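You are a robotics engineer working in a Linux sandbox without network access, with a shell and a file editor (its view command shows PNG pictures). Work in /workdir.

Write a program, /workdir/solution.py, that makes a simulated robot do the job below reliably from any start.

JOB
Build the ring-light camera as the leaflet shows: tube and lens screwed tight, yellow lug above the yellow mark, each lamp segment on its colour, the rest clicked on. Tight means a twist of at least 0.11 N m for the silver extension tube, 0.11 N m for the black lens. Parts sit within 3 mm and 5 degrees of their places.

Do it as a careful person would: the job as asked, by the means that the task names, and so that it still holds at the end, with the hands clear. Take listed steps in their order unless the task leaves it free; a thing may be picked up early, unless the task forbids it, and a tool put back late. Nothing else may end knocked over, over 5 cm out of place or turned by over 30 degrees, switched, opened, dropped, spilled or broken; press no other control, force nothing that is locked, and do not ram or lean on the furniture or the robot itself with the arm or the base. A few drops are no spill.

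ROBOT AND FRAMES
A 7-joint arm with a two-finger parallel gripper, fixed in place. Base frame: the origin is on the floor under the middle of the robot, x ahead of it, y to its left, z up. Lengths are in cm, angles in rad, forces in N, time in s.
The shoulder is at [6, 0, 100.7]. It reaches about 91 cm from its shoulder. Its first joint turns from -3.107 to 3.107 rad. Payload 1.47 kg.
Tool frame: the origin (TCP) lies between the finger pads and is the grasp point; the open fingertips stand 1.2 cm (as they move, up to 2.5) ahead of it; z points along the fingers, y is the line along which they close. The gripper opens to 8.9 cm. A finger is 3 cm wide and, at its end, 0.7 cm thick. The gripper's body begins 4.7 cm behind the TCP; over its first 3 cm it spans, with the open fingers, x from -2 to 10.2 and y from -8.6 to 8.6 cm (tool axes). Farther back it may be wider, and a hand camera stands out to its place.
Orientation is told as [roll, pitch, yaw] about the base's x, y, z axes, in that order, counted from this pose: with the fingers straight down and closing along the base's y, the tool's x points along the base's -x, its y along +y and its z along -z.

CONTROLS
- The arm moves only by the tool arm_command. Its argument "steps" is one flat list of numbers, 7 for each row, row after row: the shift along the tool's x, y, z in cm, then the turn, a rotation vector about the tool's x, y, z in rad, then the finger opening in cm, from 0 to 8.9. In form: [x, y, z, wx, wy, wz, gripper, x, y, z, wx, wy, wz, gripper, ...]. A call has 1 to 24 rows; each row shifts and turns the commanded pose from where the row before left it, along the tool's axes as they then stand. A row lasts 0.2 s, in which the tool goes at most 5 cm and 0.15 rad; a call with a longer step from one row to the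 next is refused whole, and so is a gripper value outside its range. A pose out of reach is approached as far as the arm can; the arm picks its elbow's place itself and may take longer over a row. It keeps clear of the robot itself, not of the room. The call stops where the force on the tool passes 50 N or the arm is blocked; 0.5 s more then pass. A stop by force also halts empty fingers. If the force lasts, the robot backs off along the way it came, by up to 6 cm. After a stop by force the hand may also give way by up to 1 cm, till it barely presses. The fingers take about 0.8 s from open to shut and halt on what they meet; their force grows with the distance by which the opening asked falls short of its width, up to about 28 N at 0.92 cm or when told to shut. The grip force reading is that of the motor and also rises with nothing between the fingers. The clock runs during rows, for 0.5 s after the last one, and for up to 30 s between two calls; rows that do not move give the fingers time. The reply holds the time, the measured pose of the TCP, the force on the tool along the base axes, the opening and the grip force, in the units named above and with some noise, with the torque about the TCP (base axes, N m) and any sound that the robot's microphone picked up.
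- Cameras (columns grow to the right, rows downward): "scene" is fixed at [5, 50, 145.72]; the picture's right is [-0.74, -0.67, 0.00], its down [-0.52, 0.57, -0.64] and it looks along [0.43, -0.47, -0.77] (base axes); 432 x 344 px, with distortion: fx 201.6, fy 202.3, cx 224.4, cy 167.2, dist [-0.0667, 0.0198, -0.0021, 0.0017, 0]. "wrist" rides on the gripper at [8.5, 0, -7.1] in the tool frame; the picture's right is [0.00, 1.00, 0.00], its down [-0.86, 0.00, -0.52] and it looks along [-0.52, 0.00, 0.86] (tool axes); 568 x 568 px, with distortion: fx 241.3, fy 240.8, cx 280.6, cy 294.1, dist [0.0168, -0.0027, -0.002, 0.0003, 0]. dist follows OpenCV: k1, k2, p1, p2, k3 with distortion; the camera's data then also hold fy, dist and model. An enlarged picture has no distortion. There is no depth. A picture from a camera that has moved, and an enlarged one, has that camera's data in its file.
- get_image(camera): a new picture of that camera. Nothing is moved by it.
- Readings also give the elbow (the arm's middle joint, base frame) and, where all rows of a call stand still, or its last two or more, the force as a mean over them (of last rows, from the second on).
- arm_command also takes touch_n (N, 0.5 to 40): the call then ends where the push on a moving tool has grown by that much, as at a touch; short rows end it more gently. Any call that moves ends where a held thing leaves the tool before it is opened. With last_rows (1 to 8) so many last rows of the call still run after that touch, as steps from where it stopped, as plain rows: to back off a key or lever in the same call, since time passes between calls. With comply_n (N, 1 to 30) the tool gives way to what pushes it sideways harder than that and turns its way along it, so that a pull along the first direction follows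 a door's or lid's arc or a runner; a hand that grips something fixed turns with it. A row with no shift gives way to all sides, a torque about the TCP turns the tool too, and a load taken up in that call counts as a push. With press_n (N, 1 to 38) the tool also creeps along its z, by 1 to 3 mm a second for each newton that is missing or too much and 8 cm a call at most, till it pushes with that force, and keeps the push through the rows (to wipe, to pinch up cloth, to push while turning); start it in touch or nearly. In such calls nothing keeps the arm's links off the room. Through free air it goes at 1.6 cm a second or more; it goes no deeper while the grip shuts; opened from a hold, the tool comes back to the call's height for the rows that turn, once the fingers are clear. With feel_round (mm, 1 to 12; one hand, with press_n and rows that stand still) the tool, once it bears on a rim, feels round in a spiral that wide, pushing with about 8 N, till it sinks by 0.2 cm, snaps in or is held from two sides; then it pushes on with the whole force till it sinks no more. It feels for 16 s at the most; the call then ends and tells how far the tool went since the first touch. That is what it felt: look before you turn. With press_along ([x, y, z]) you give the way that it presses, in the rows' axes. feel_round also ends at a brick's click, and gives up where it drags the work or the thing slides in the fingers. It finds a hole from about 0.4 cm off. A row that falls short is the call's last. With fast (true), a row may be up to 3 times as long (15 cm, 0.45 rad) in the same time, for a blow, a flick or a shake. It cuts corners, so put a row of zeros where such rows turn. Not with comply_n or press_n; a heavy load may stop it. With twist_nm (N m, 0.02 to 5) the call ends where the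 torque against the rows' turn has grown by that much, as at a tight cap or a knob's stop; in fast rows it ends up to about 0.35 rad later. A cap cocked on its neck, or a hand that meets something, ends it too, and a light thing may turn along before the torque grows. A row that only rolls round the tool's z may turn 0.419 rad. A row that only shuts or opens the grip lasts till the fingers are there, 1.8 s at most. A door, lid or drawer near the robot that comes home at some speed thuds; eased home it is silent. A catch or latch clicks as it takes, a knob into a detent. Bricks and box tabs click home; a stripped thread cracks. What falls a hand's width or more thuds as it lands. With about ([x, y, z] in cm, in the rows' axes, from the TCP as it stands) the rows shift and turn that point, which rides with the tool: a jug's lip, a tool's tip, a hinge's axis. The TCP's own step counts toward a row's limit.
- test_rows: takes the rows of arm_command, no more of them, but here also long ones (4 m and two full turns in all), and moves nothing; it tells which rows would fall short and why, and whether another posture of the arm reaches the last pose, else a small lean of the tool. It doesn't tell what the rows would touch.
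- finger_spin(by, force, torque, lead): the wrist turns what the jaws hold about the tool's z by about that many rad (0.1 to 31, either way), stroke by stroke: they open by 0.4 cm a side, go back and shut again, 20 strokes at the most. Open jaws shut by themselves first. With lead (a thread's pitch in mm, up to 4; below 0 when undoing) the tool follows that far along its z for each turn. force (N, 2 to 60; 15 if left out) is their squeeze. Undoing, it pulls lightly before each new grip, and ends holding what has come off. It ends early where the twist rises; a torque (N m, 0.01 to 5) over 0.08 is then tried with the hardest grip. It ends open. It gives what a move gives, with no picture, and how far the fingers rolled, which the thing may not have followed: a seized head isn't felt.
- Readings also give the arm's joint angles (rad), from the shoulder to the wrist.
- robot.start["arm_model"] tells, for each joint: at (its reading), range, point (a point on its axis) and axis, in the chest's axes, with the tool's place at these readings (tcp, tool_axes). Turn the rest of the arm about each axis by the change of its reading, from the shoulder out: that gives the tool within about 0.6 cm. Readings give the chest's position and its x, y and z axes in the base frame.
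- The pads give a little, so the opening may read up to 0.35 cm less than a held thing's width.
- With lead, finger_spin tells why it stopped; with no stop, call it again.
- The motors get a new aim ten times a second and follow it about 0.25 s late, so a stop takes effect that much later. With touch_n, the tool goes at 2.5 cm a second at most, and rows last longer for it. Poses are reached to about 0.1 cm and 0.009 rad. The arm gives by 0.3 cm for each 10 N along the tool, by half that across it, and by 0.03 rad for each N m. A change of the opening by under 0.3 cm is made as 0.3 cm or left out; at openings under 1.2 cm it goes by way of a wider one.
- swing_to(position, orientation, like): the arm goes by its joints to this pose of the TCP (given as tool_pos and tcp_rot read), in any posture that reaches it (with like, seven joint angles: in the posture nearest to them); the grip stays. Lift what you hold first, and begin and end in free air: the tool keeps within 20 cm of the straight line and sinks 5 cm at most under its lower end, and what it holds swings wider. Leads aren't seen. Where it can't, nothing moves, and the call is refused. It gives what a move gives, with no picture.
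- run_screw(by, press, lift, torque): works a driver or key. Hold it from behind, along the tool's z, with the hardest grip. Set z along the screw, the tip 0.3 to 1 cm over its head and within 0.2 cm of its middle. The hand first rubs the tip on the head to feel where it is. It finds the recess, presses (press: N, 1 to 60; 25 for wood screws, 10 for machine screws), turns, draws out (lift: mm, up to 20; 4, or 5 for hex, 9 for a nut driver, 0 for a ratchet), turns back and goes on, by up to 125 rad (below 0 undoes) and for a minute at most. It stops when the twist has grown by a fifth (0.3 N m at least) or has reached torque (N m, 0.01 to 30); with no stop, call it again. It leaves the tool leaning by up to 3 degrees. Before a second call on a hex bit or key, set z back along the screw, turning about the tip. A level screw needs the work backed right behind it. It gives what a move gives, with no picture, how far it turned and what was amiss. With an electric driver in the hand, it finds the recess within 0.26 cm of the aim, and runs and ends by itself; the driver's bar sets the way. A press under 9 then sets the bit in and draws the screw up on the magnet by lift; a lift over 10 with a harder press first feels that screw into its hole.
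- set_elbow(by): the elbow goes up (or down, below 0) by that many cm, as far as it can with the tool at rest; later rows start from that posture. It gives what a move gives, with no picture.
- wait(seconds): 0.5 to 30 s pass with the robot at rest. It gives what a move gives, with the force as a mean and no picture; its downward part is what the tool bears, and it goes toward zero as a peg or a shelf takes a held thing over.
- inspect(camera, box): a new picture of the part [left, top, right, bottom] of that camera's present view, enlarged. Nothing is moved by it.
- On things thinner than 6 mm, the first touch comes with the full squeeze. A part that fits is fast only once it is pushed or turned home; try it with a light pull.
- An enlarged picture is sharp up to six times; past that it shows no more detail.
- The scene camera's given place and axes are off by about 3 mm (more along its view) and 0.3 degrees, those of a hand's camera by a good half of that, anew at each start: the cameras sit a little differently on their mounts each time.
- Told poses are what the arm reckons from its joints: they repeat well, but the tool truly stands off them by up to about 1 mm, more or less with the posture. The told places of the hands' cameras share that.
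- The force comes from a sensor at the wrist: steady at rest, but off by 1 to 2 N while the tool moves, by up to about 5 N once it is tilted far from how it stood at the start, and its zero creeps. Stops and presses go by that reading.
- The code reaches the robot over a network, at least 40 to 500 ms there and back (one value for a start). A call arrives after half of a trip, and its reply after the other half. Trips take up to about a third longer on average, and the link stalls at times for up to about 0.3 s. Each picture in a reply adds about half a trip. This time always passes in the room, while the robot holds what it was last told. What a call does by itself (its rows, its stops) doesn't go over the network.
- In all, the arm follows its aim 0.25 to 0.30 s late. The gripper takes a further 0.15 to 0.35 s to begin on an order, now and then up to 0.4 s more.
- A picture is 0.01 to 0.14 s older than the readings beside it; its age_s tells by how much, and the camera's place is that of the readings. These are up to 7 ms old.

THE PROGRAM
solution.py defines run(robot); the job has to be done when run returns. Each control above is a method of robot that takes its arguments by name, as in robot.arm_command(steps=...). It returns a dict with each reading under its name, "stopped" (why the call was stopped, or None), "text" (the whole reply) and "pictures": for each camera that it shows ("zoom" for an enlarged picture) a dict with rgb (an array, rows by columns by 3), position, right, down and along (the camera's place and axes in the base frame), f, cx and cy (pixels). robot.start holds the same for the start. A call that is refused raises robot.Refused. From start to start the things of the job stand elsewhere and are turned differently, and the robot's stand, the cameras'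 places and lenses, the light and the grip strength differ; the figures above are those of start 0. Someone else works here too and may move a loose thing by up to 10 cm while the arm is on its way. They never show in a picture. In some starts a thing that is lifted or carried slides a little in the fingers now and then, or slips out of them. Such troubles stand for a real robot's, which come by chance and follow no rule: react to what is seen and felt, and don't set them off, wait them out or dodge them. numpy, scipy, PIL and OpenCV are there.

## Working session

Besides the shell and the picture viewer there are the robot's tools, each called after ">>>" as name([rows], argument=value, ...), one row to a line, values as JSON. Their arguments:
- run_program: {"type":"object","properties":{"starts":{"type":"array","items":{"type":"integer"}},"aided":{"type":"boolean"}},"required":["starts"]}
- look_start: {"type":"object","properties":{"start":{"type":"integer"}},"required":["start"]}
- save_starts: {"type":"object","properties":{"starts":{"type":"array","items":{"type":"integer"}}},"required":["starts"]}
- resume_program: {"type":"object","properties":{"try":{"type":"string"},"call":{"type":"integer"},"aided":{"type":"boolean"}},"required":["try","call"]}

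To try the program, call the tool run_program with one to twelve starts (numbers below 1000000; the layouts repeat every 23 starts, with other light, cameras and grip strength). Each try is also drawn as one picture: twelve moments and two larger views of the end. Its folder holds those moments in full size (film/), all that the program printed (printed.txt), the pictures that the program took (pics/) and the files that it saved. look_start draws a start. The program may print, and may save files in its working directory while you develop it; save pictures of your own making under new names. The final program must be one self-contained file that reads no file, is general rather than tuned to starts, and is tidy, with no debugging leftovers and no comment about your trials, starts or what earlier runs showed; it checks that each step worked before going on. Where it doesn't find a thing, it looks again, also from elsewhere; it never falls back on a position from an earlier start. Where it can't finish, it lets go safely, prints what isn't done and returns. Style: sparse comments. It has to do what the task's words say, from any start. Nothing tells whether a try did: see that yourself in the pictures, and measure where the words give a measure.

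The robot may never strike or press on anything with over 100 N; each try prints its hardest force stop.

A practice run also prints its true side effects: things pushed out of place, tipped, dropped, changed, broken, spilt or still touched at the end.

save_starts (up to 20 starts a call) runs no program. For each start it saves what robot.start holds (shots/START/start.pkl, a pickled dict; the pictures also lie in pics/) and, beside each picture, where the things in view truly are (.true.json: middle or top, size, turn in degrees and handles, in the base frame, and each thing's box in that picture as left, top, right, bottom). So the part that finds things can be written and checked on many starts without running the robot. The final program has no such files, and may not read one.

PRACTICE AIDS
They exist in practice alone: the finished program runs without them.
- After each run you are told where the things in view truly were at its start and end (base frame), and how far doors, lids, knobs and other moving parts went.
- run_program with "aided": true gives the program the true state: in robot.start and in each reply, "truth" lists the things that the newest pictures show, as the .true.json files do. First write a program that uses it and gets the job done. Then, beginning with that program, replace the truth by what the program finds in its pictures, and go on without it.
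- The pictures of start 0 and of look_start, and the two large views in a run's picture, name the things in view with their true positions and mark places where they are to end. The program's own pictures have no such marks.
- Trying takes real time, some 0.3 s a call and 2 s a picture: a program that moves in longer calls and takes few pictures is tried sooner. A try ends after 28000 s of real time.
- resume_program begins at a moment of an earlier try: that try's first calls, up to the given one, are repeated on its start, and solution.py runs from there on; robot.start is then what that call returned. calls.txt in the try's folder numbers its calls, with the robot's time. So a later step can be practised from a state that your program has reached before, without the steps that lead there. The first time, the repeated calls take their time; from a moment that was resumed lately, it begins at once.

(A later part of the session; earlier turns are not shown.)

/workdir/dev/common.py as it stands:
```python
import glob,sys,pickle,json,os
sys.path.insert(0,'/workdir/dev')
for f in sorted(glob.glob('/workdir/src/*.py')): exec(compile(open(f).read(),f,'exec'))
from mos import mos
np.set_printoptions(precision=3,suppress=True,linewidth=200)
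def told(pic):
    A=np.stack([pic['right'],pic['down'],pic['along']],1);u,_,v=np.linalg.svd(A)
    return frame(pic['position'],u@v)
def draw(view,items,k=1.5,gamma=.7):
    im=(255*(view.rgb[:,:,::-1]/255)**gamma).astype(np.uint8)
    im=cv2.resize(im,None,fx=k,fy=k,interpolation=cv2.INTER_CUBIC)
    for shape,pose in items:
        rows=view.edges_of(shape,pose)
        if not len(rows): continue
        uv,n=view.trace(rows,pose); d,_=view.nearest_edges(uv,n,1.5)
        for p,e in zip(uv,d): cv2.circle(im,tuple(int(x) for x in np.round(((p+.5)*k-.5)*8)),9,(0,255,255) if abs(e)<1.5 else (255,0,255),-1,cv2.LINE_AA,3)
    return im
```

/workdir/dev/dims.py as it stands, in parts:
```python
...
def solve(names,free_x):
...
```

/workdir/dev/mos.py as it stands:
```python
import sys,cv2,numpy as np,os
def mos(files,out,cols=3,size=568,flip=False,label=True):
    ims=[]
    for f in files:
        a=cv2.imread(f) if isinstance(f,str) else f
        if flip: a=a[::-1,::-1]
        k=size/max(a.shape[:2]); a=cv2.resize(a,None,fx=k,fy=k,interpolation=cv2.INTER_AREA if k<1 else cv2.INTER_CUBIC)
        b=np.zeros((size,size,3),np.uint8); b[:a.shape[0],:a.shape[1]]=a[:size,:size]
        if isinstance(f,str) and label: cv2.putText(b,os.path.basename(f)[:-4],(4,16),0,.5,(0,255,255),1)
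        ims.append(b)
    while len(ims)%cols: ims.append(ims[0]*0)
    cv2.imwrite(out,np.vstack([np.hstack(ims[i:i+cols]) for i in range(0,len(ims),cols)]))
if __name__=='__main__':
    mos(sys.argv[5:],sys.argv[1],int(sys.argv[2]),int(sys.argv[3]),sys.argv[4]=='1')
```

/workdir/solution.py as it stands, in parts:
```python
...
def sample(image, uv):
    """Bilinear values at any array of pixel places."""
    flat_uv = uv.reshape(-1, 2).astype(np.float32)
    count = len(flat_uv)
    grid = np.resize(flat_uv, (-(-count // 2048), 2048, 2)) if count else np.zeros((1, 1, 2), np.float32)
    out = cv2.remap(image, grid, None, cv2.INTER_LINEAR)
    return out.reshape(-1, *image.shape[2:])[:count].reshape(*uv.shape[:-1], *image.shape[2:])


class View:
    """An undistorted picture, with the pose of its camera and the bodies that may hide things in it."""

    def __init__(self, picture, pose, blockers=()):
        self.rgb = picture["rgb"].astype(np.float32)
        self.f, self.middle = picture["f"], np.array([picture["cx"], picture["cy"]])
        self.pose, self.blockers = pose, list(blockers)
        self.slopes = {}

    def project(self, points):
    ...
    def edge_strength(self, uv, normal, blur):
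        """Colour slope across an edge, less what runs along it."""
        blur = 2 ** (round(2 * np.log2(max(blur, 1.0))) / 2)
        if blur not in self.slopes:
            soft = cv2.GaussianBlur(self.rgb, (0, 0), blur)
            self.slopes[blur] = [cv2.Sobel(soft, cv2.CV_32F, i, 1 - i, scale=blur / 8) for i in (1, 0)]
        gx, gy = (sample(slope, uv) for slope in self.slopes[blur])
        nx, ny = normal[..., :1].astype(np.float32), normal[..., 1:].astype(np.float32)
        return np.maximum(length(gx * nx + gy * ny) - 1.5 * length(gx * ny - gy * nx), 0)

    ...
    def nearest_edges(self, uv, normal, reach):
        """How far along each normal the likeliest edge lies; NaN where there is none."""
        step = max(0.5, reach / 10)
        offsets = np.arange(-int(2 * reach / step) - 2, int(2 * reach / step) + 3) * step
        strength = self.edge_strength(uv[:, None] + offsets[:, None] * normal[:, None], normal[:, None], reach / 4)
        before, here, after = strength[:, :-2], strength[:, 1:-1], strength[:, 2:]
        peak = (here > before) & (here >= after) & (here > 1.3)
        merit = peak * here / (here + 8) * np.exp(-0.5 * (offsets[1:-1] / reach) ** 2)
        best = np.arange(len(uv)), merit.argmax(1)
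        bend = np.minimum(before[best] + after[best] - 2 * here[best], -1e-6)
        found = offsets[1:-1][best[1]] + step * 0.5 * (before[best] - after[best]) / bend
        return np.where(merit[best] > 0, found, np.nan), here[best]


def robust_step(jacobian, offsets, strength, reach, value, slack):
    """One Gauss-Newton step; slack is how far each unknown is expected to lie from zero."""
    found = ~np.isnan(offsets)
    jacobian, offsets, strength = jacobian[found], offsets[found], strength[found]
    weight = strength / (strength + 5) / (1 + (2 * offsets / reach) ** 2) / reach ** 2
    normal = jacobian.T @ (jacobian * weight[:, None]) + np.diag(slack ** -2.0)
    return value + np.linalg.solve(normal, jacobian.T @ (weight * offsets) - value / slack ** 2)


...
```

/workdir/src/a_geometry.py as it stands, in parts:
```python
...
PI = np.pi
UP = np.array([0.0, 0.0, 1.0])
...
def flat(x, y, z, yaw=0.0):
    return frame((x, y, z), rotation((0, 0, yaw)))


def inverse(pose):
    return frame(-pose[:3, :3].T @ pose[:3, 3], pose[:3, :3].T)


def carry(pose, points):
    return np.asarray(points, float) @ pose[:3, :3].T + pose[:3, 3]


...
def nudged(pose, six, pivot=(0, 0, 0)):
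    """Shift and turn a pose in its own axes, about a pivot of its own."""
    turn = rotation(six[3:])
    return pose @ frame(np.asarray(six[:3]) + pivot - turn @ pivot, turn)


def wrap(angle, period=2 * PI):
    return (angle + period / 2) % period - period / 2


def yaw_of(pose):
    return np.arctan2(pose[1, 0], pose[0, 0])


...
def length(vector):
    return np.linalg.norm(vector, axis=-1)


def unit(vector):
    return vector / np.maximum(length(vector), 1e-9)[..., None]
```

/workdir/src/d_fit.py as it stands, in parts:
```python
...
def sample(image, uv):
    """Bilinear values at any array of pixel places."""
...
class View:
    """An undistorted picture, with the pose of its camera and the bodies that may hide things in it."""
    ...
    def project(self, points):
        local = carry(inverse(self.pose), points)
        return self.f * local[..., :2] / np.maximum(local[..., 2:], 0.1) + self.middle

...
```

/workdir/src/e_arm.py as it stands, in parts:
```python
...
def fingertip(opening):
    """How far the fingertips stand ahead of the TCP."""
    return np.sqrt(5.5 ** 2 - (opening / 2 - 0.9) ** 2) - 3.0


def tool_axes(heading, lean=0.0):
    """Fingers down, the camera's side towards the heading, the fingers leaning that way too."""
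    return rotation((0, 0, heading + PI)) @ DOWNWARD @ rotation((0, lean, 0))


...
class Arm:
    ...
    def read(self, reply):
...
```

>>> run_program(starts=[21], aided=true)

```text
start 21: the program ran to its end; ended at 23 s after 23 calls; force stops 0; side effects: none; picture: runs/024_start21/film.png
truly, at the start (base frame, cm): camera base middle [52.6, 0.7, 75.4], turned -89.0 degrees; ring housing middle [54.8, -27.1, 74.6], turned -84.0 degrees; white lamp segment middle [30.9, -1.8, 74.5], turned 97.0 degrees; blue lamp segment middle [49.4, -43.3, 74.5], turned -5.0 degrees; red lamp segment middle [37.5, -16.2, 74.5], turned 53.0 degrees; green lamp segment middle [41.4, -34.2, 74.5], turned -145.0 degrees; blue camera middle [62.2, 18.7, 76.2], turned -77.0 degrees; silver extension tube middle [39.4, 0.2, 75.2], turned 121.0 degrees; black lens middle [35.9, 13.2, 76.3], turned 105.0 degrees; brass-rimmed filter middle [35.1, 44.4, 74.6], turned 172.0 degrees; pillar middle [52.6, 20.5, 80.9], turned -90.0 degrees; pillar middle [52.6, 15.5, 80.9], turned -90.0 degrees; white diffuser ring middle [56.7, 35.1, 74.8], turned -128.0 degrees; leaflet middle [77.9, -5.6, 87.3], turned -94.0 degrees
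truly, at the end (base frame, cm): camera base middle [52.6, 0.7, 75.4], turned -89.0 degrees; ring housing middle [54.8, -27.1, 74.6], turned -84.0 degrees; white lamp segment middle [30.9, -1.8, 74.5], turned 97.0 degrees; blue lamp segment middle [49.4, -43.3, 74.5], turned -5.0 degrees; red lamp segment middle [37.5, -16.2, 74.5], turned 53.0 degrees; green lamp segment middle [41.4, -34.2, 74.5], turned -145.0 degrees; blue camera middle [62.2, 18.7, 76.2], turned -77.0 degrees; silver extension tube middle [39.4, 0.2, 75.2], turned 121.0 degrees; black lens middle [35.9, 13.2, 76.3], turned 105.0 degrees; brass-rimmed filter middle [35.1, 44.4, 74.6], turned 172.0 degrees; pillar middle [52.6, 20.5, 80.9], turned -90.0 degrees; pillar middle [52.6, 15.5, 80.9], turned -90.0 degrees; white diffuser ring middle [56.7, 35.1, 74.8], turned -128.0 degrees
```

```bash
cd /workdir && cat > dev/hand.py <<'EOF'
from common import *
L=pickle.load(open('runs/024_start21/log.pkl','rb'))
ims=[]
for l in L:
    if l['tag']!='scene':continue
    v=View(l['pic'],told(l['pic']));eye=carry(inverse(l['pose']),v.pose[:3,3])
    a,z=np.meshgrid(np.arange(-12,12,.05),np.arange(-20,4,.05))
    side=abs(eye[1])>abs(eye[0])
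    P=np.stack([a,0*a,z] if side else [0*a,a,z],-1)
    im=(255*(sample(v.rgb,v.project(carry(l['pose'],P)))[:,:,::-1]/255)**.7).astype(np.uint8).copy()
    for k in range(0,480,40):
        im[k,::3]=(0,0,255) if k==400 else (255,255,0);im[::3,k]=(0,0,255) if k==240 else (255,255,0)
    ims.append(im);print(eye)
mos(ims,'/tmp/m.png',3,480)
EOF
python3 dev/hand.py
```

```text
[ 49.598   0.014 -17.829]
[ 49.591   0.021 -17.829]
[ 49.598   0.014 -17.829]
[ -0.027 -49.493 -17.869]
[-49.591  -0.038 -17.641]
```

View /tmp/m.png

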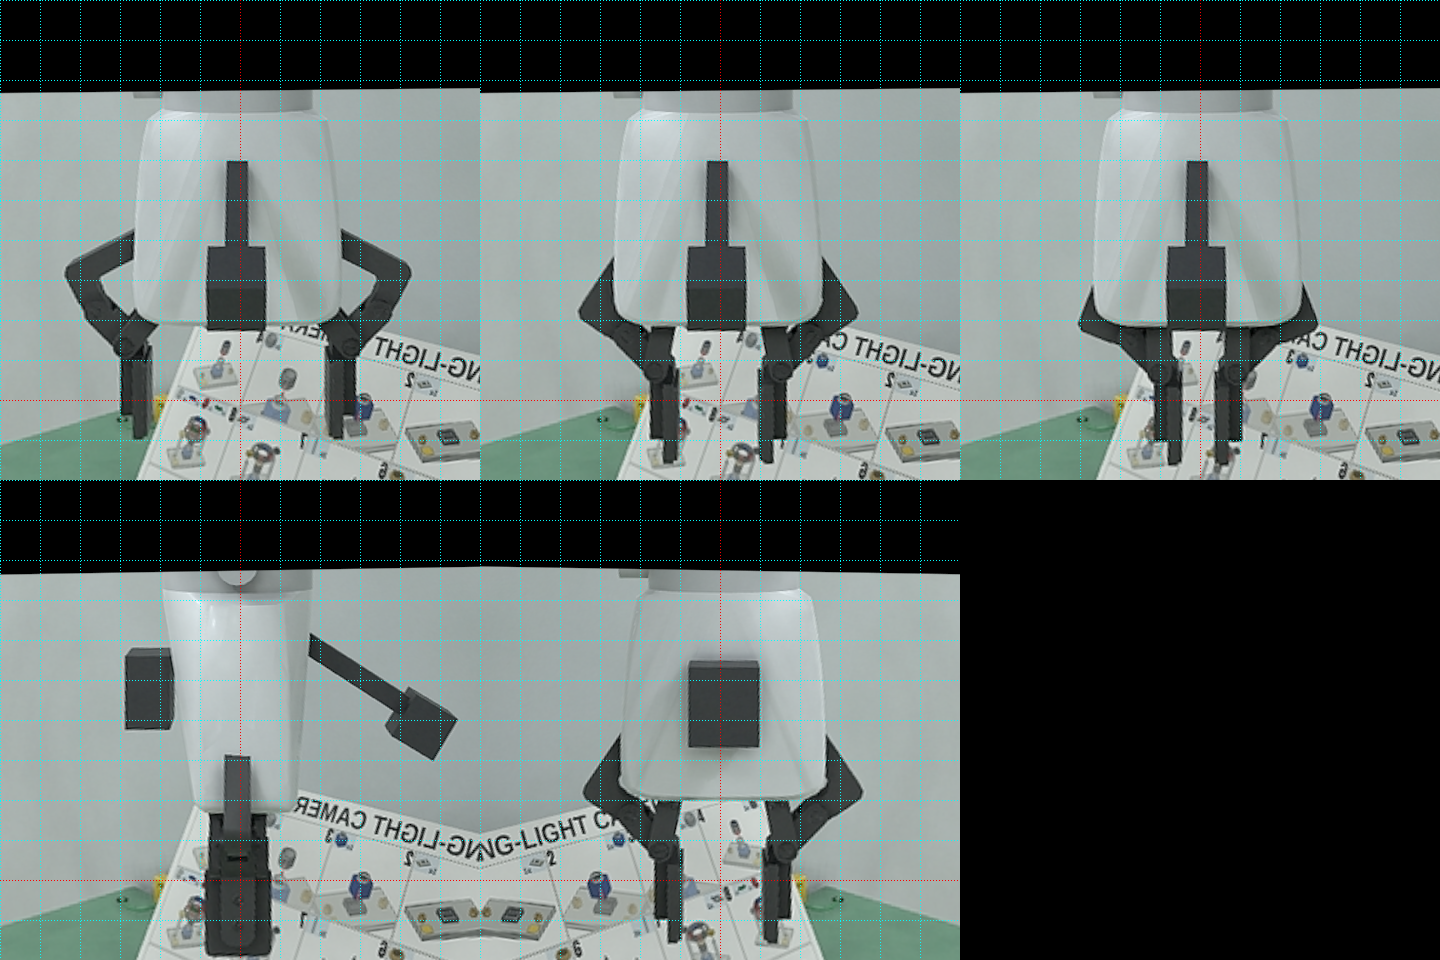

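```bash
cd /workdir && mkdir -p old && cp -r src old/src1 && cat >> src/a_geometry.py <<'EOF'


def level(angle):
    return np.array([np.cos(angle), np.sin(angle), 0.0])
EOF
python3 - <<'EOF'
import pickle
s=pickle.load(open('/workdir/shots/0/start.pkl','rb'))
m=s['arm_model'];print([j['range'] for j in (m['joints'] if 'joints' in m else m)])
EOF
cat > src/b_shapes.py <<'EOF'


# ---------------------------------------------------------------- shapes

def spread(size):
    count = max(3, int(size / 0.16))
    return (np.arange(count) + 0.5) / count


def line(start, end):
    """An edge is rows of a point and the tangent there."""
    start, end = np.array(start, float), np.array(end, float)
    points = start + spread(length(end - start))[:, None] * (end - start)
    return np.hstack([points, np.tile(unit(end - start), (len(points), 1))])


def arc(r, z, x=0.0, first=-PI, last=PI):
    a = first + spread(max(r, 0.8) * (last - first)) * (last - first)
    return np.stack([x + r * np.cos(a), r * np.sin(a), 0 * a + z, -np.sin(a), np.cos(a), 0 * a], 1)


def rectangle(x0, x1, y0, y1, z):
    corners = [(x0, y0, z), (x1, y0, z), (x1, y1, z), (x0, y1, z)]
    return [line(corners[i - 1], corners[i]) for i in range(4)]


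def sector(inner, outer, first, last, z, x=0.0):
    ends = [line((x, 0, z) + inner * level(a), (x, 0, z) + outer * level(a)) for a in (first, last)]
    return [arc(inner, z, x, first, last), arc(outer, z, x, first, last)] + ends


class Box:
    def __init__(self, x0, x1, y0, y1, z0=-9.0, z1=9.0):
        self.low, self.high = np.sort([[x0, y0, z0], [x1, y1, z1]], axis=0)

    def gap(self, points):
        """Signed distance, below zero inside."""
        out = np.maximum(self.low - points, points - self.high)
        return length(np.maximum(out, 0)) + np.minimum(out.max(-1), 0)

    def rim(self, z):
        return rectangle(self.low[0], self.high[0], self.low[1], self.high[1], z)


class Ring:
    def __init__(self, inner, outer, z0=-9.0, z1=9.0, x=0.0, half_angle=None):
        self.inner, self.outer, self.x, self.half_angle = inner, outer, x, half_angle
        self.low, self.high = np.array([x - outer, -outer, z0]), np.array([x + outer, outer, z1])

    def gap(self, points):
        x, y, z = points[..., 0] - self.x, points[..., 1], points[..., 2]
        r = np.hypot(x, y)
        side = np.maximum(r - self.outer, self.inner - r) if self.inner else r - self.outer
        if self.half_angle:
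            side = np.maximum(side, np.abs(y) * np.cos(self.half_angle) - x * np.sin(self.half_angle))
        tall = np.maximum(self.low[2] - z, z - self.high[2])
        return np.hypot(np.maximum(side, 0), np.maximum(tall, 0)) + np.minimum(np.maximum(side, tall), 0)

    def rim(self, z):
        if self.half_angle:
            return sector(self.inner, self.outer, -self.half_angle, self.half_angle, z, self.x)
        return [arc(self.outer, z, self.x)]


class Shape:
    """Solids for sight lines and clearance; edges and barrels (radius, from z, to z) for fitting."""

    def __init__(self, solids, edges=(), barrels=()):
        self.solids, self.barrels = solids, barrels
        self.edges = np.vstack([np.zeros((0, 6)), *edges])
        self.skin = np.vstack([
            edge[::3, :3] for solid in solids
            for z in np.linspace(solid.low[2], solid.high[2], 2 + int((solid.high - solid.low)[2] / 2.5))
            for edge in solid.rim(z)])
        self.low, self.high = self.skin.min(0), self.skin.max(0)
        self.height, self.radius = self.high[2], length(self.skin[:, :2]).max()

    def gap(self, points):
        return np.min([solid.gap(points) for solid in self.solids], 0)

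    def contains(self, points):
        inside = ((points > self.low) & (points < self.high)).all(-1)
        inside[inside] = self.gap(points[inside]) < -0.012
        return inside

    def outline(self, eye):
        rows = [self.edges]
        away, towards = np.hypot(eye[0], eye[1]), np.arctan2(eye[1], eye[0])
        for r, z0, z1 in self.barrels:
            if away > 1.5 * r:
                for a in (towards + np.arccos(r / away), towards - np.arccos(r / away)):
                    rows.append(line(r * level(a) + z0 * UP, r * level(a) + z1 * UP))
        return np.vstack(rows)
EOF
cat > src/c_parts.py <<'EOF'


# ---------------------------------------------------------------- the kit; a part's origin is the middle of its foot

TABLE = 74.0
POST_X = 7.8
ARC_X, ARC_HALF = -3.93, np.radians(41.6)
POCKETS = np.radians([45, 135, 225, 315])
PATCH_HALF = np.radians(25.2)

BASE = Shape(
    [Box(-10, 10, -6, 6, 0, 1.5), Box(-9.9, 9.9, -5.9, 5.9, 0, 1.6), Box(-2.3, 2.3, -2.3, 2.3, 1.5, 2.6),
     Ring(0.42, 1, 1.5, 2.8, POST_X), Ring(0.42, 1, 1.5, 2.8, -POST_X)],
    rectangle(-9.97, 9.97, -5.97, 5.97, 1.54) + rectangle(6.3, 9.3, -4.9, -2.3, 1.61)
    + rectangle(-2.3, 2.3, -2.3, 2.3, 1.6) + rectangle(-2.3, 2.3, -2.3, 2.3, 2.6)
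    + [arc(r, 2.8, x) for r in (0.525, 1.0) for x in (POST_X, -POST_X)])
CAMERA = Shape(
    [Box(-2, 2, -2, 2, 0, 3.6), Ring(0, 1.65, 3.5, 4.4)],
    rectangle(-2, 2, -2, 2, 3.6) + rectangle(-2, 2, -2, 2, 0.08) + [arc(1.65, 4.4), arc(1.365, 4.4)]
    + [line((x, y, 0.2), (x, y, 3.5)) for x in (-2, 2) for y in (-2, 2)])
TUBE = Shape(
    [Ring(1.285, 1.65, 0.4, 2.4), Ring(1.05, 1.25, 0, 0.5)],
    [arc(1.65, 2.4), arc(1.365, 2.4), arc(1.65, 0.42)])
LENS = Shape(
    [Ring(0, 1.93, 0.45, 4.4), Ring(0, 1.8, 4.3, 4.6), Ring(0, 1.25, 0, 0.5)],
    [arc(1.45, 4.61), arc(1.95, 0.48), arc(1.88, 4.56), arc(1.975, 2.15)], [(1.95, 3.7, 4.3)])
FILTER = Shape([Ring(0, 2.3, 0, 1.2)], [arc(2.3, 1.2), arc(1.645, 1.2), arc(2.3, 0.0)], [(2.3, 0.1, 1.1)])
PILLAR = Shape(
    [Ring(0, 0.8, 1.1, 10.9), Ring(0, 0.4, 0, 12.1), Ring(0, 0.18, 12, 12.4)],
    [arc(0.8, 10.9), arc(0.18, 12.4), arc(0.8, 1.1)], [(0.8, 1.3, 10.7)])
HOLDER = Shape([Box(-4.5, 4.5, -1.8, 1.8, 0, 0.4), Ring(0, 0.9, 0.3, 1.8, 2.5), Ring(0, 0.9, 0.3, 1.8, -2.5)],
               rectangle(-4.5, 4.5, -1.8, 1.8, 0.4))
HOUSING = Shape(
    [Ring(2.7, 6.28, 0, 0.4), Ring(5.7, 5.95, 0.3, 0.9), Ring(2.7, 2.92, 0.3, 0.9),
     Box(6.4, 9.2, -1.3, 1.3, 0, 1.2), Box(-9.2, -6.4, -1.3, 1.3, 0, 1.2),
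     Box(6, 6.5, -1.3, 1.3, 0, 0.42), Box(-6.5, -6, -1.3, 1.3, 0, 0.42)],
    [edge for a in POCKETS for edge in sector(3.6, 5.0, a - PATCH_HALF, a + PATCH_HALF, 0.41)]
    + [arc(6.285, 0.0), arc(6.285, 0.4), arc(2.695, 0.0), arc(2.695, 0.9), arc(0.465, 1.2, POST_X)]
    + rectangle(6.4, 9.2, -1.3, 1.3, 1.19) + rectangle(-9.2, -6.4, -1.3, 1.3, 1.19))
SEGMENT = Shape(
    [Ring(3.07, 5.54, 0, 1.0, ARC_X, ARC_HALF)],
    sector(3.07, 5.54, -ARC_HALF, ARC_HALF, 1.0, ARC_X) + sector(3.07, 5.54, -ARC_HALF, ARC_HALF, 0.07, ARC_X))
DIFFUSER = Shape(
    [Ring(2.69, 6.28, 0.66, 1.7), Ring(6.0, 6.28, 0, 0.7)],
    [arc(6.285, 1.7), arc(2.69, 1.7), arc(6.285, 0.0), arc(2.69, 0.66)])

# Where the fingers close, where the camera's side points, and the band of heights that the pads cover.
Grip = namedtuple("Grip", "x y heading width low high")

# A way of lying on the bench: its paints from above, their height, the turn after which they repeat, its grips.
Rest = namedtuple("Rest", "paints height period grips")


def round_grips(width, low, high, count=24):
    return [Grip(0, 0, a, width, low, high) for a in np.arange(count) * 2 * PI / count]


def wall_grips(middle, width, low, high, degrees, x=0.0):
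    return [Grip(x + middle * np.cos(a), middle * np.sin(a), a + side, width, low, high)
            for a in np.radians(degrees) for side in (-PI / 2, PI / 2)]


class Part:
    def __init__(self, name, shape, rest):
        self.name, self.shape, self.rest = name, shape, rest
        self.pose = None
        self.support = None


def lamp_segment(colour):
    return Part(f"{colour} lamp segment", SEGMENT, Rest(
        {colour: [Ring(3.07, 5.54, x=ARC_X, half_angle=ARC_HALF)]}, 0.9, 2 * PI,
        wall_grips(4.11, 2.87, 0.35, 1.0, [0, -12, 12], ARC_X)))


class Kit:
    def __init__(self):
        self.base = Part("base", BASE, Rest(
            {"grey": [Box(-10, 10, -6, 6)], "yellow": [Box(6.3, 9.3, -4.9, -2.3)], "dark": [Box(-2.3, 2.3, -2.3, 2.3)]},
            1.7, 2 * PI, round_grips(4.6, 1.8, 2.6, 4)))
        self.camera = Part("camera", CAMERA, Rest(
            {"blue": [Box(-2.1, 2.1, -2.1, 2.1)], "any": [Ring(0, 1.8)], "dark": [Ring(0, 1.1)]},
            3.9, PI / 2, round_grips(4.0, 1.5, 3.6, 4)))
        self.tube = Part("extension tube", TUBE, Rest(
            {"grey": [Ring(0, 1.65)], "any": [Ring(0, 1.3)], "dark": [Ring(0, 0.9)]},
            2.4, 0, round_grips(3.3, 0.8, 2.4)))
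        self.lens = Part("lens", LENS, Rest({"black": [Ring(0, 1.95)]}, 4.0, 0, round_grips(3.9, 1.8, 4.3)))
        self.filter = Part("filter", FILTER, Rest(
            {"yellow": [Ring(0, 2.3)], "dark": [Ring(0, 1.65)]}, 1.2, 0, round_grips(4.6, 0.2, 1.2)))
        self.holder = Part("pillar holder", HOLDER, Rest({"pale": [Box(-4.5, 4.5, -1.8, 1.8)]}, 0.4, PI, []))
        self.pillars = [Part(f"{which} pillar", PILLAR, Rest({}, 10.9, 0, round_grips(1.6, 7.2, 10.2)))
                        for which in ("first", "second")]
        self.housing = Part("ring housing", HOUSING, Rest(
            {"dark": [Ring(2.7, 6.28), Box(-9.2, -6, -1.3, 1.3)], "any": [Ring(3.4, 5.2)],
             "yellow": [Box(6.3, 9.2, -1.3, 1.3)]},
            0.9, 2 * PI, wall_grips(4.26, 4.0, 0.16, 0.9, [a + b for a in range(40, 141, 10) for b in (0, 180)])))
        self.segments = {colour: lamp_segment(colour) for colour in ("white", "blue", "red", "green")}
        self.diffuser = Part("diffuser", DIFFUSER, Rest(
            {"white": [Ring(0, 6.28)], "any": [Ring(0, 2.7)], "mat": [Ring(0, 1.8)]},
            1.6, 0, wall_grips(4.26, 4.0, 0.5, 1.7, range(0, 360, 15))))
        self.parts = [self.base, self.camera, self.tube, self.lens, self.filter, self.holder, *self.pillars,
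                      self.housing, *self.segments.values(), self.diffuser]
EOF
sed -i '1i from collections import namedtuple\nfrom functools import cached_property, lru_cache\nfrom itertools import permutations\n' src/a_geometry.py
cat > src/d_fit.py <<'EOF'


# ---------------------------------------------------------------- pictures

SIGHT_STEPS = np.concatenate([np.arange(0.06, 1.5, 0.1), np.arange(1.5, 16, 0.3), np.arange(16, 60, 0.6)])
MAT_COLOUR = np.array([81, 116, 93], np.float32)

# Ranges of red less green and of blue less green (as shares of the brightness), and of the brightness.
PAINTS = {
    "mat": (-0.36, -0.2, -0.27, -0.11, 45, 136),
    "green": (-0.7, -0.17, -0.6, -0.11, 130, 999),
    "grey": (-0.18, 0.12, -0.12, 0.12, 65, 999),
    "pale": (-0.12, 0.12, -0.12, 0.12, 85, 185),
    "white": (-0.11, 0.11, -0.11, 0.11, 160, 999),
    "dark": (-9, 9, -9, 9, -99, 68),
    "black": (-9, 9, -9, 9, -99, 45),
    "blue": (-9, 0.05, 0.16, 9, 50, 999),
    "red": (0.22, 9, -0.2, 0.2, 70, 999),
    "yellow": (-0.05, 0.35, -9, -0.2, 50, 999),
}


def sample(image, uv):
    """Bilinear values at any array of pixel places."""
    flat_uv = uv.reshape(-1, 2).astype(np.float32)
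    count = len(flat_uv)
    out = cv2.remap(image, np.resize(flat_uv, (count // 512 + 1, 512, 2)), None, cv2.INTER_LINEAR)
    return out.reshape(-1, *image.shape[2:])[:count].reshape(*uv.shape[:-1], *image.shape[2:])


def between(value, low, high, softness):
    return np.clip(np.minimum(value - low, high - value) / softness + 0.5, 0, 1)


class View:
    """An undistorted picture, with the pose of its camera and the bodies that may hide things in it."""

    def __init__(self, picture, pose, blockers=()):
        self.rgb = picture["rgb"].astype(np.float32)
        self.f, self.middle = picture["f"], np.array([picture["cx"], picture["cy"]])
        self.pose, self.blockers = pose, list(blockers)
        self.slopes = {}

    def project(self, points):
        local = carry(inverse(self.pose), points)
        return self.f * local[..., :2] / np.maximum(local[..., 2:], 0.1) + self.middle

    def scale_at(self, point):
        return self.f / max(carry(inverse(self.pose), point)[2], 1.0)

    def frames(self, uv, border=4):
        return ((uv >= border) & (uv < np.array(self.rgb.shape[1::-1]) - border)).all(-1)

    def sees(self, points, bodies=()):
        to_eye = self.pose[:3, 3] - points
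        shares = np.minimum(SIGHT_STEPS / length(to_eye)[:, None], 1)
        rays = points[:, None] + to_eye[:, None] * shares[..., None]
        clear = self.frames(self.project(points))
        for shape, pose in [*self.blockers, *bodies]:
            clear[clear] = ~shape.contains(carry(inverse(pose), rays[clear])).any(1)
        return clear

    @cached_property
    def balanced(self):
        """The picture with light and colour cast evened out against the green mat."""
        rgb = cv2.GaussianBlur(self.rgb, (0, 0), max(0.7, 0.1 * self.f / (self.pose[2, 3] - TABLE)))
        r, g, b = cv2.split(rgb)
        mat = (g > 1.15 * r) & (g > 1.12 * b) & (g > 40)
        if mat.mean() < 0.02:
            return rgb
        rgb *= MAT_COLOUR / np.median(rgb[mat], 0)
        light = cv2.blur(mat * (rgb[..., 1] / MAT_COLOUR[1] - 1), (121, 121))
        return rgb / (1 + light / (cv2.blur(mat.astype(np.float32), (121, 121)) + 0.1))[..., None]

    @cached_property
    def paints(self):
        r, g, b = cv2.split(self.balanced)
        bright = self.balanced.max(2)
        redness, blueness = (r - g) / (bright + 8), (b - g) / (bright + 8)
        return {name: between(redness, *limits[:2], 0.06) * between(blueness, *limits[2:4], 0.06)
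                * between(bright, *limits[4:], 20) for name, limits in PAINTS.items()}

    def edge_strength(self, uv, normal, blur):
        """Colour slope across an edge, less what runs along it."""
        blur = 2 ** (round(2 * np.log2(max(blur, 1.0))) / 2)
        if blur not in self.slopes:
            soft = cv2.GaussianBlur(self.rgb, (0, 0), blur)
            self.slopes[blur] = [cv2.Sobel(soft, cv2.CV_32F, i, 1 - i, scale=blur / 8) for i in (1, 0)]
        gx, gy = (sample(slope, uv) for slope in self.slopes[blur])
        nx, ny = normal[..., :1].astype(np.float32), normal[..., 1:].astype(np.float32)
        return np.maximum(length(gx * nx + gy * ny) - 1.5 * length(gx * ny - gy * nx), 0)

    def edges_of(self, shape, pose):
        rows = shape.outline(carry(inverse(pose), self.pose[:3, 3]))
        return rows[self.sees(carry(pose, rows[:, :3]), [(shape, pose)])]

    def trace(self, rows, pose):
        uv = self.project(carry(pose, rows[:, :3]))
        tangent = unit(self.project(carry(pose, rows[:, :3] + 0.01 * rows[:, 3:])) - uv)
        return uv, tangent[:, ::-1] * [1, -1]

    def nearest_edges(self, uv, normal, reach):
        """How far along each normal the likeliest edge lies; NaN where there is none."""
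        step = max(0.5, reach / 10)
        offsets = np.arange(-int(2 * reach / step) - 2, int(2 * reach / step) + 3) * step
        strength = self.edge_strength(uv[:, None] + offsets[:, None] * normal[:, None], normal[:, None], reach / 4)
        before, here, after = strength[:, :-2], strength[:, 1:-1], strength[:, 2:]
        peak = (here > before) & (here >= after) & (here > 1.3)
        merit = peak * here / (here + 8) * np.exp(-0.5 * (offsets[1:-1] / reach) ** 2)
        best = np.arange(len(uv)), merit.argmax(1)
        bend = np.minimum(before[best] + after[best] - 2 * here[best], -1e-6)
        found = offsets[1:-1][best[1]] + step * 0.5 * (before[best] - after[best]) / bend
        return np.where(merit[best] > 0, found, np.nan), here[best]


# ---------------------------------------------------------------- finding parts by their paints

CELL = 0.3


def ground_grid(middle, half, z, cell=CELL):
    steps = np.arange(-round(half / cell), round(half / cell) + 1) * cell
    x, y = np.meshgrid(middle[0] + steps, middle[1] + steps)
    return np.stack([x, y, np.full_like(x, z)], -1)


class Overhead:
    """Several views laid over one square of the bench."""

    def __init__(self, views, middle, half):
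        self.views, self.middle, self.half = views, middle, half
        coarse, size = ground_grid(middle, half, TABLE + 2, half / 30), len(ground_grid(middle, half, 0))
        seen = [view.sees(coarse.reshape(-1, 3)).reshape(coarse.shape[:2]) for view in views]
        self.weights = [cv2.resize(mask.astype(np.float32), (size, size)) ** 4 + 1e-3 for mask in seen]

    def layers(self, paint, height):
        grid = ground_grid(self.middle, self.half, TABLE + height)
        return [sample(view.paints[paint], view.project(grid)) for view in self.views]

    def search(self, rest):
        """The likeliest pose of a thing with these paints and the mat around it, and how well it matches."""
        names = [name for name in rest.paints if name != "any"]
        maps = [np.average(self.layers(name, rest.height), 0, self.weights) for name in names + ["mat"]]
        size = max(length(np.maximum(-solid.low, solid.high)[:2]) for each in rest.paints.values() for solid in each)
        grid, patch = ground_grid(self.middle, self.half, TABLE), ground_grid((0, 0), size + 1.5, 0)
        best = (np.eye(4), -1.0)
        for yaw in np.arange(0, rest.period or 0.01, np.radians(7.5)):
            local = carry(flat(0, 0, 0, -yaw), patch)
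            gaps = {name: np.min([solid.gap(local) for solid in solids], 0) for name, solids in rest.paints.items()}
            outside = np.min(list(gaps.values()), 0)
            painted = np.select([gap < 0 for gap in gaps.values()][::-1], list(gaps)[::-1], "")
            masks = [painted == name for name in names] + [(outside > 0.3) & (outside < 1.3)]
            shares = [cv2.filter2D(layer, -1, mask / mask.sum(), borderType=cv2.BORDER_CONSTANT)
                      for layer, mask in zip(maps, masks)]
            score = np.prod(np.maximum(shares[:-1], 0), 0) ** (1 / len(names)) * shares[-1]
            if score.max() > best[1]:
                best = flat(*grid.reshape(-1, 3)[score.argmax()], yaw), score.max()
        return best


# ---------------------------------------------------------------- fitting edges

def robust_step(jacobian, offsets, strength, reach, value, slack):
    """One Gauss-Newton step; slack is how far each unknown is expected to lie from zero."""
    found = ~np.isnan(offsets)
    jacobian, offsets, strength = jacobian[found], offsets[found], strength[found]
    weight = strength / (strength + 5) / (1 + (2 * offsets / reach) ** 2) / reach ** 2
    normal = jacobian.T @ (jacobian * weight[:, None]) + np.diag(slack ** -2.0)
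    return value + np.linalg.solve(normal, jacobian.T @ (weight * offsets) - value / slack ** 2)


def fit_edges(views, shape, pose_in, slack, reach):
    """Find the values for which pose_in(view, values) meets the edges, and the share of the outline that does."""
    slack, values = np.maximum(slack, 1e-6), np.zeros(len(slack))
    widest = reach * views[0].scale_at(carry(pose_in(views[0], values), shape.height / 2 * UP))
    for turn, pixels in enumerate([*np.geomspace(max(widest, 2.5), 1.5, 8), 1.5]):
        if turn % 5 == 0:
            seen = [view.edges_of(shape, pose_in(view, values)) for view in views]
            if sum(map(len, seen)) < 12:
                return values, 0.0
        terms = []
        for view, rows in zip(views, seen):
            uv, normal = view.trace(rows, pose_in(view, values))
            moved = [view.project(carry(pose_in(view, values + step), rows[:, :3]))
                     for step in 1e-4 * np.eye(len(slack))]
            terms.append((((moved - uv) * normal).sum(2).T * 1e4, *view.nearest_edges(uv, normal, pixels)))
        jacobian, offsets, strength = (np.concatenate(term) for term in zip(*terms))
        values = robust_step(jacobian, offsets, strength, pixels, values, slack)
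    return values, float(np.mean(np.abs(np.nan_to_num(offsets, nan=9)) < 1.3))


def refine(views, shape, pose, slack, reach=0.2):
    pivot = shape.height / 2 * UP
    six, share = fit_edges(views, shape, lambda view, values: nudged(pose, values, pivot), slack, reach)
    return nudged(pose, six, pivot), share


def mount_error(views, shape, pose):
    """How the camera sits off its told place, from views of one part from several sides."""
    def pose_in(view, values):
        return view.pose @ inverse(nudged(view.pose, values[6:])) @ nudged(pose, values[:6])

    values, share = fit_edges(views, shape, pose_in, [0.5, 0.5, 0, 0, 0, 0.05] + [0.3] * 3 + [0.006] * 3, 0.5)
    return nudged(np.eye(4), values[6:]), nudged(pose, values[:6]), share
EOF
python3 - <<'EOF'
s=open('/workdir/src/e_arm.py').read()
s='\n\n'+s
s=s.replace('''def tool_axes(''','''@lru_cache(maxsize=64)
def hand_shape(opening, with_camera=True):
    tip, half = fingertip(opening), opening / 2
    boxes = [Box(-2.3, 3, -5.3, 5.3, -8, -4.5), Box(-5.8, 3.8, -5.2, 5.2, -20, -7.9)]
    for side in (-1, 1):
        boxes += [Box(-1.55, 1.55, side * (half - 0.03), side * (half + 0.75), tip - 1.2, tip + 0.03),
                  Box(-1.55, 1.55, side * (half - 0.03), side * (half + 1.45), tip - 4.4, tip - 1.05),
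                  Box(-1.6, 1.6, side * min(half, 3), side * (half + 3), -5, tip - 3.9),
                  Box(-0.8, 0.8, side * half, side * (5.4 + 0.72 * half), -9, tip - 5.3)]
    return Shape(boxes + [Box(3, 10.7, -1.3, 1.3, -13, -6.4)] * with_camera)


def tool_axes(''')
open('/workdir/src/e_arm.py','w').write(s)
EOF
cat > dev/t4.py <<'EOF'
from common import *
import time
NAMES={'base':'camera base','camera':'blue camera','extension tube':'silver extension tube','lens':'black lens','filter':'brass-rimmed filter','diffuser':'white diffuser ring'}
def mk(l,X=np.eye(4)): return View(l['pic'],told(l['pic'])@X,[(hand_shape(round(l['opening'],1),False),l['pose'])])
def true_pose(L,name):
    T=L[0]['things']
    if name=='pillar holder':
        ps=[t for t in T if t['name']=='pillar'];c=np.mean([t['centre'] for t in ps],0);return flat(*c[:2],74,np.radians(ps[0]['yaw']))
    t=[t for t in T if t['name']==NAMES.get(name,name)][0];return flat(*t['centre'][:2],74,np.radians(t['yaw']))
if __name__=='__main__':
  print([p.name for p in Kit().parts if p.rest.paints])
  for f in sorted(glob.glob('runs/02[23]_*/log.pkl'))[int(sys.argv[1])::int(sys.argv[2])]:
    L=pickle.load(open(f,'rb'));t=time.time()
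    o=Overhead([mk(l) for l in L[:4]],(45,10),75);out=[]
    for p in Kit().parts:
        if not p.rest.paints:continue
        pose,s=o.search(p.rest);T=true_pose(L,p.name)
        e=length(pose[:2,3]-T[:2,3]);a=np.degrees(wrap(yaw_of(pose)-yaw_of(T),p.rest.period)) if p.rest.period else 0
        out.append(f'{s:.2f}'+(f'!{e:.1f}/{a:.0f}' if e>.6 or abs(a)>7 else ''))
    print(f[9:16],*out,round(time.time()-t),flush=True)
EOF
(python3 dev/t4.py 0 2 > /tmp/a & python3 dev/t4.py 1 2 > /tmp/b; wait; cat /tmp/a /tmp/b)
```

```text
['base', 'camera', 'extension tube', 'lens', 'filter', 'pillar holder', 'ring housing', 'white lamp segment', 'blue lamp segment', 'red lamp segment', 'green lamp segment', 'diffuser']
start23 0.72 0.26!55.1/21 0.87 0.72 0.71 0.50 0.80 0.82 0.83 0.79 0.64 0.79 16
start25 0.82 0.66!0.1/12 0.74 0.66 0.82 0.52!0.7/0 0.85 0.87 0.78 0.82 0.50!49.1/-123 0.88 17
start29 0.77 0.60 0.86 0.31!62.6/0 0.86 0.56!0.7/0 0.89 0.84 0.77 0.78 0.65 0.84 15
start34 0.82 0.43!0.4/-18 0.83 0.61 0.86 0.62 0.89 0.82 0.80 0.80 0.59 0.86 14
start38 0.75 0.60!0.3/20 0.73 0.76!0.7/0 0.62 0.48 0.83 0.80 0.66!0.6/2 0.60 0.50 0.84 13
start43 0.66 0.54!0.4/13 0.94 0.37!66.8/0 0.77 0.53!0.6/0 0.82 0.82 0.84 0.67 0.57!65.4/162 0.69 14
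['base', 'camera', 'extension tube', 'lens', 'filter', 'pillar holder', 'ring housing', 'white lamp segment', 'blue lamp segment', 'red lamp segment', 'green lamp segment', 'diffuser']
start24 0.50 0.58 0.83 0.84 0.82 0.54!0.7/0 0.85 0.51!68.1/100 0.82 0.78 0.58 0.89 16
start26 0.63 0.60 0.94 0.93 0.80 0.49 0.72 0.51!78.7/-65 0.80 0.79 0.75 0.74 16
start30 0.85 0.47 0.62 0.81 0.85 0.51 0.89 0.81 0.78 0.77 0.66 0.71 17
start36 0.78 0.58 0.93 0.40!46.9/0 0.80 0.49 0.85 0.88 0.81 0.79 0.67 0.82 14
start42 0.81 0.41 0.72 0.71 0.76 0.51!1.0/0 0.86 0.85 0.75 0.62!0.6/3 0.65 0.65 12
start45 0.83 0.52!0.2/-21 0.94 0.77 0.42 0.48!28.5/-8 0.87 0.82 0.81 0.77 0.67 0.78 14Traceback (most recent call last):
  File "<stdin>", line 3, in <module>
TypeError: string indices must be integers, not 'str'
```

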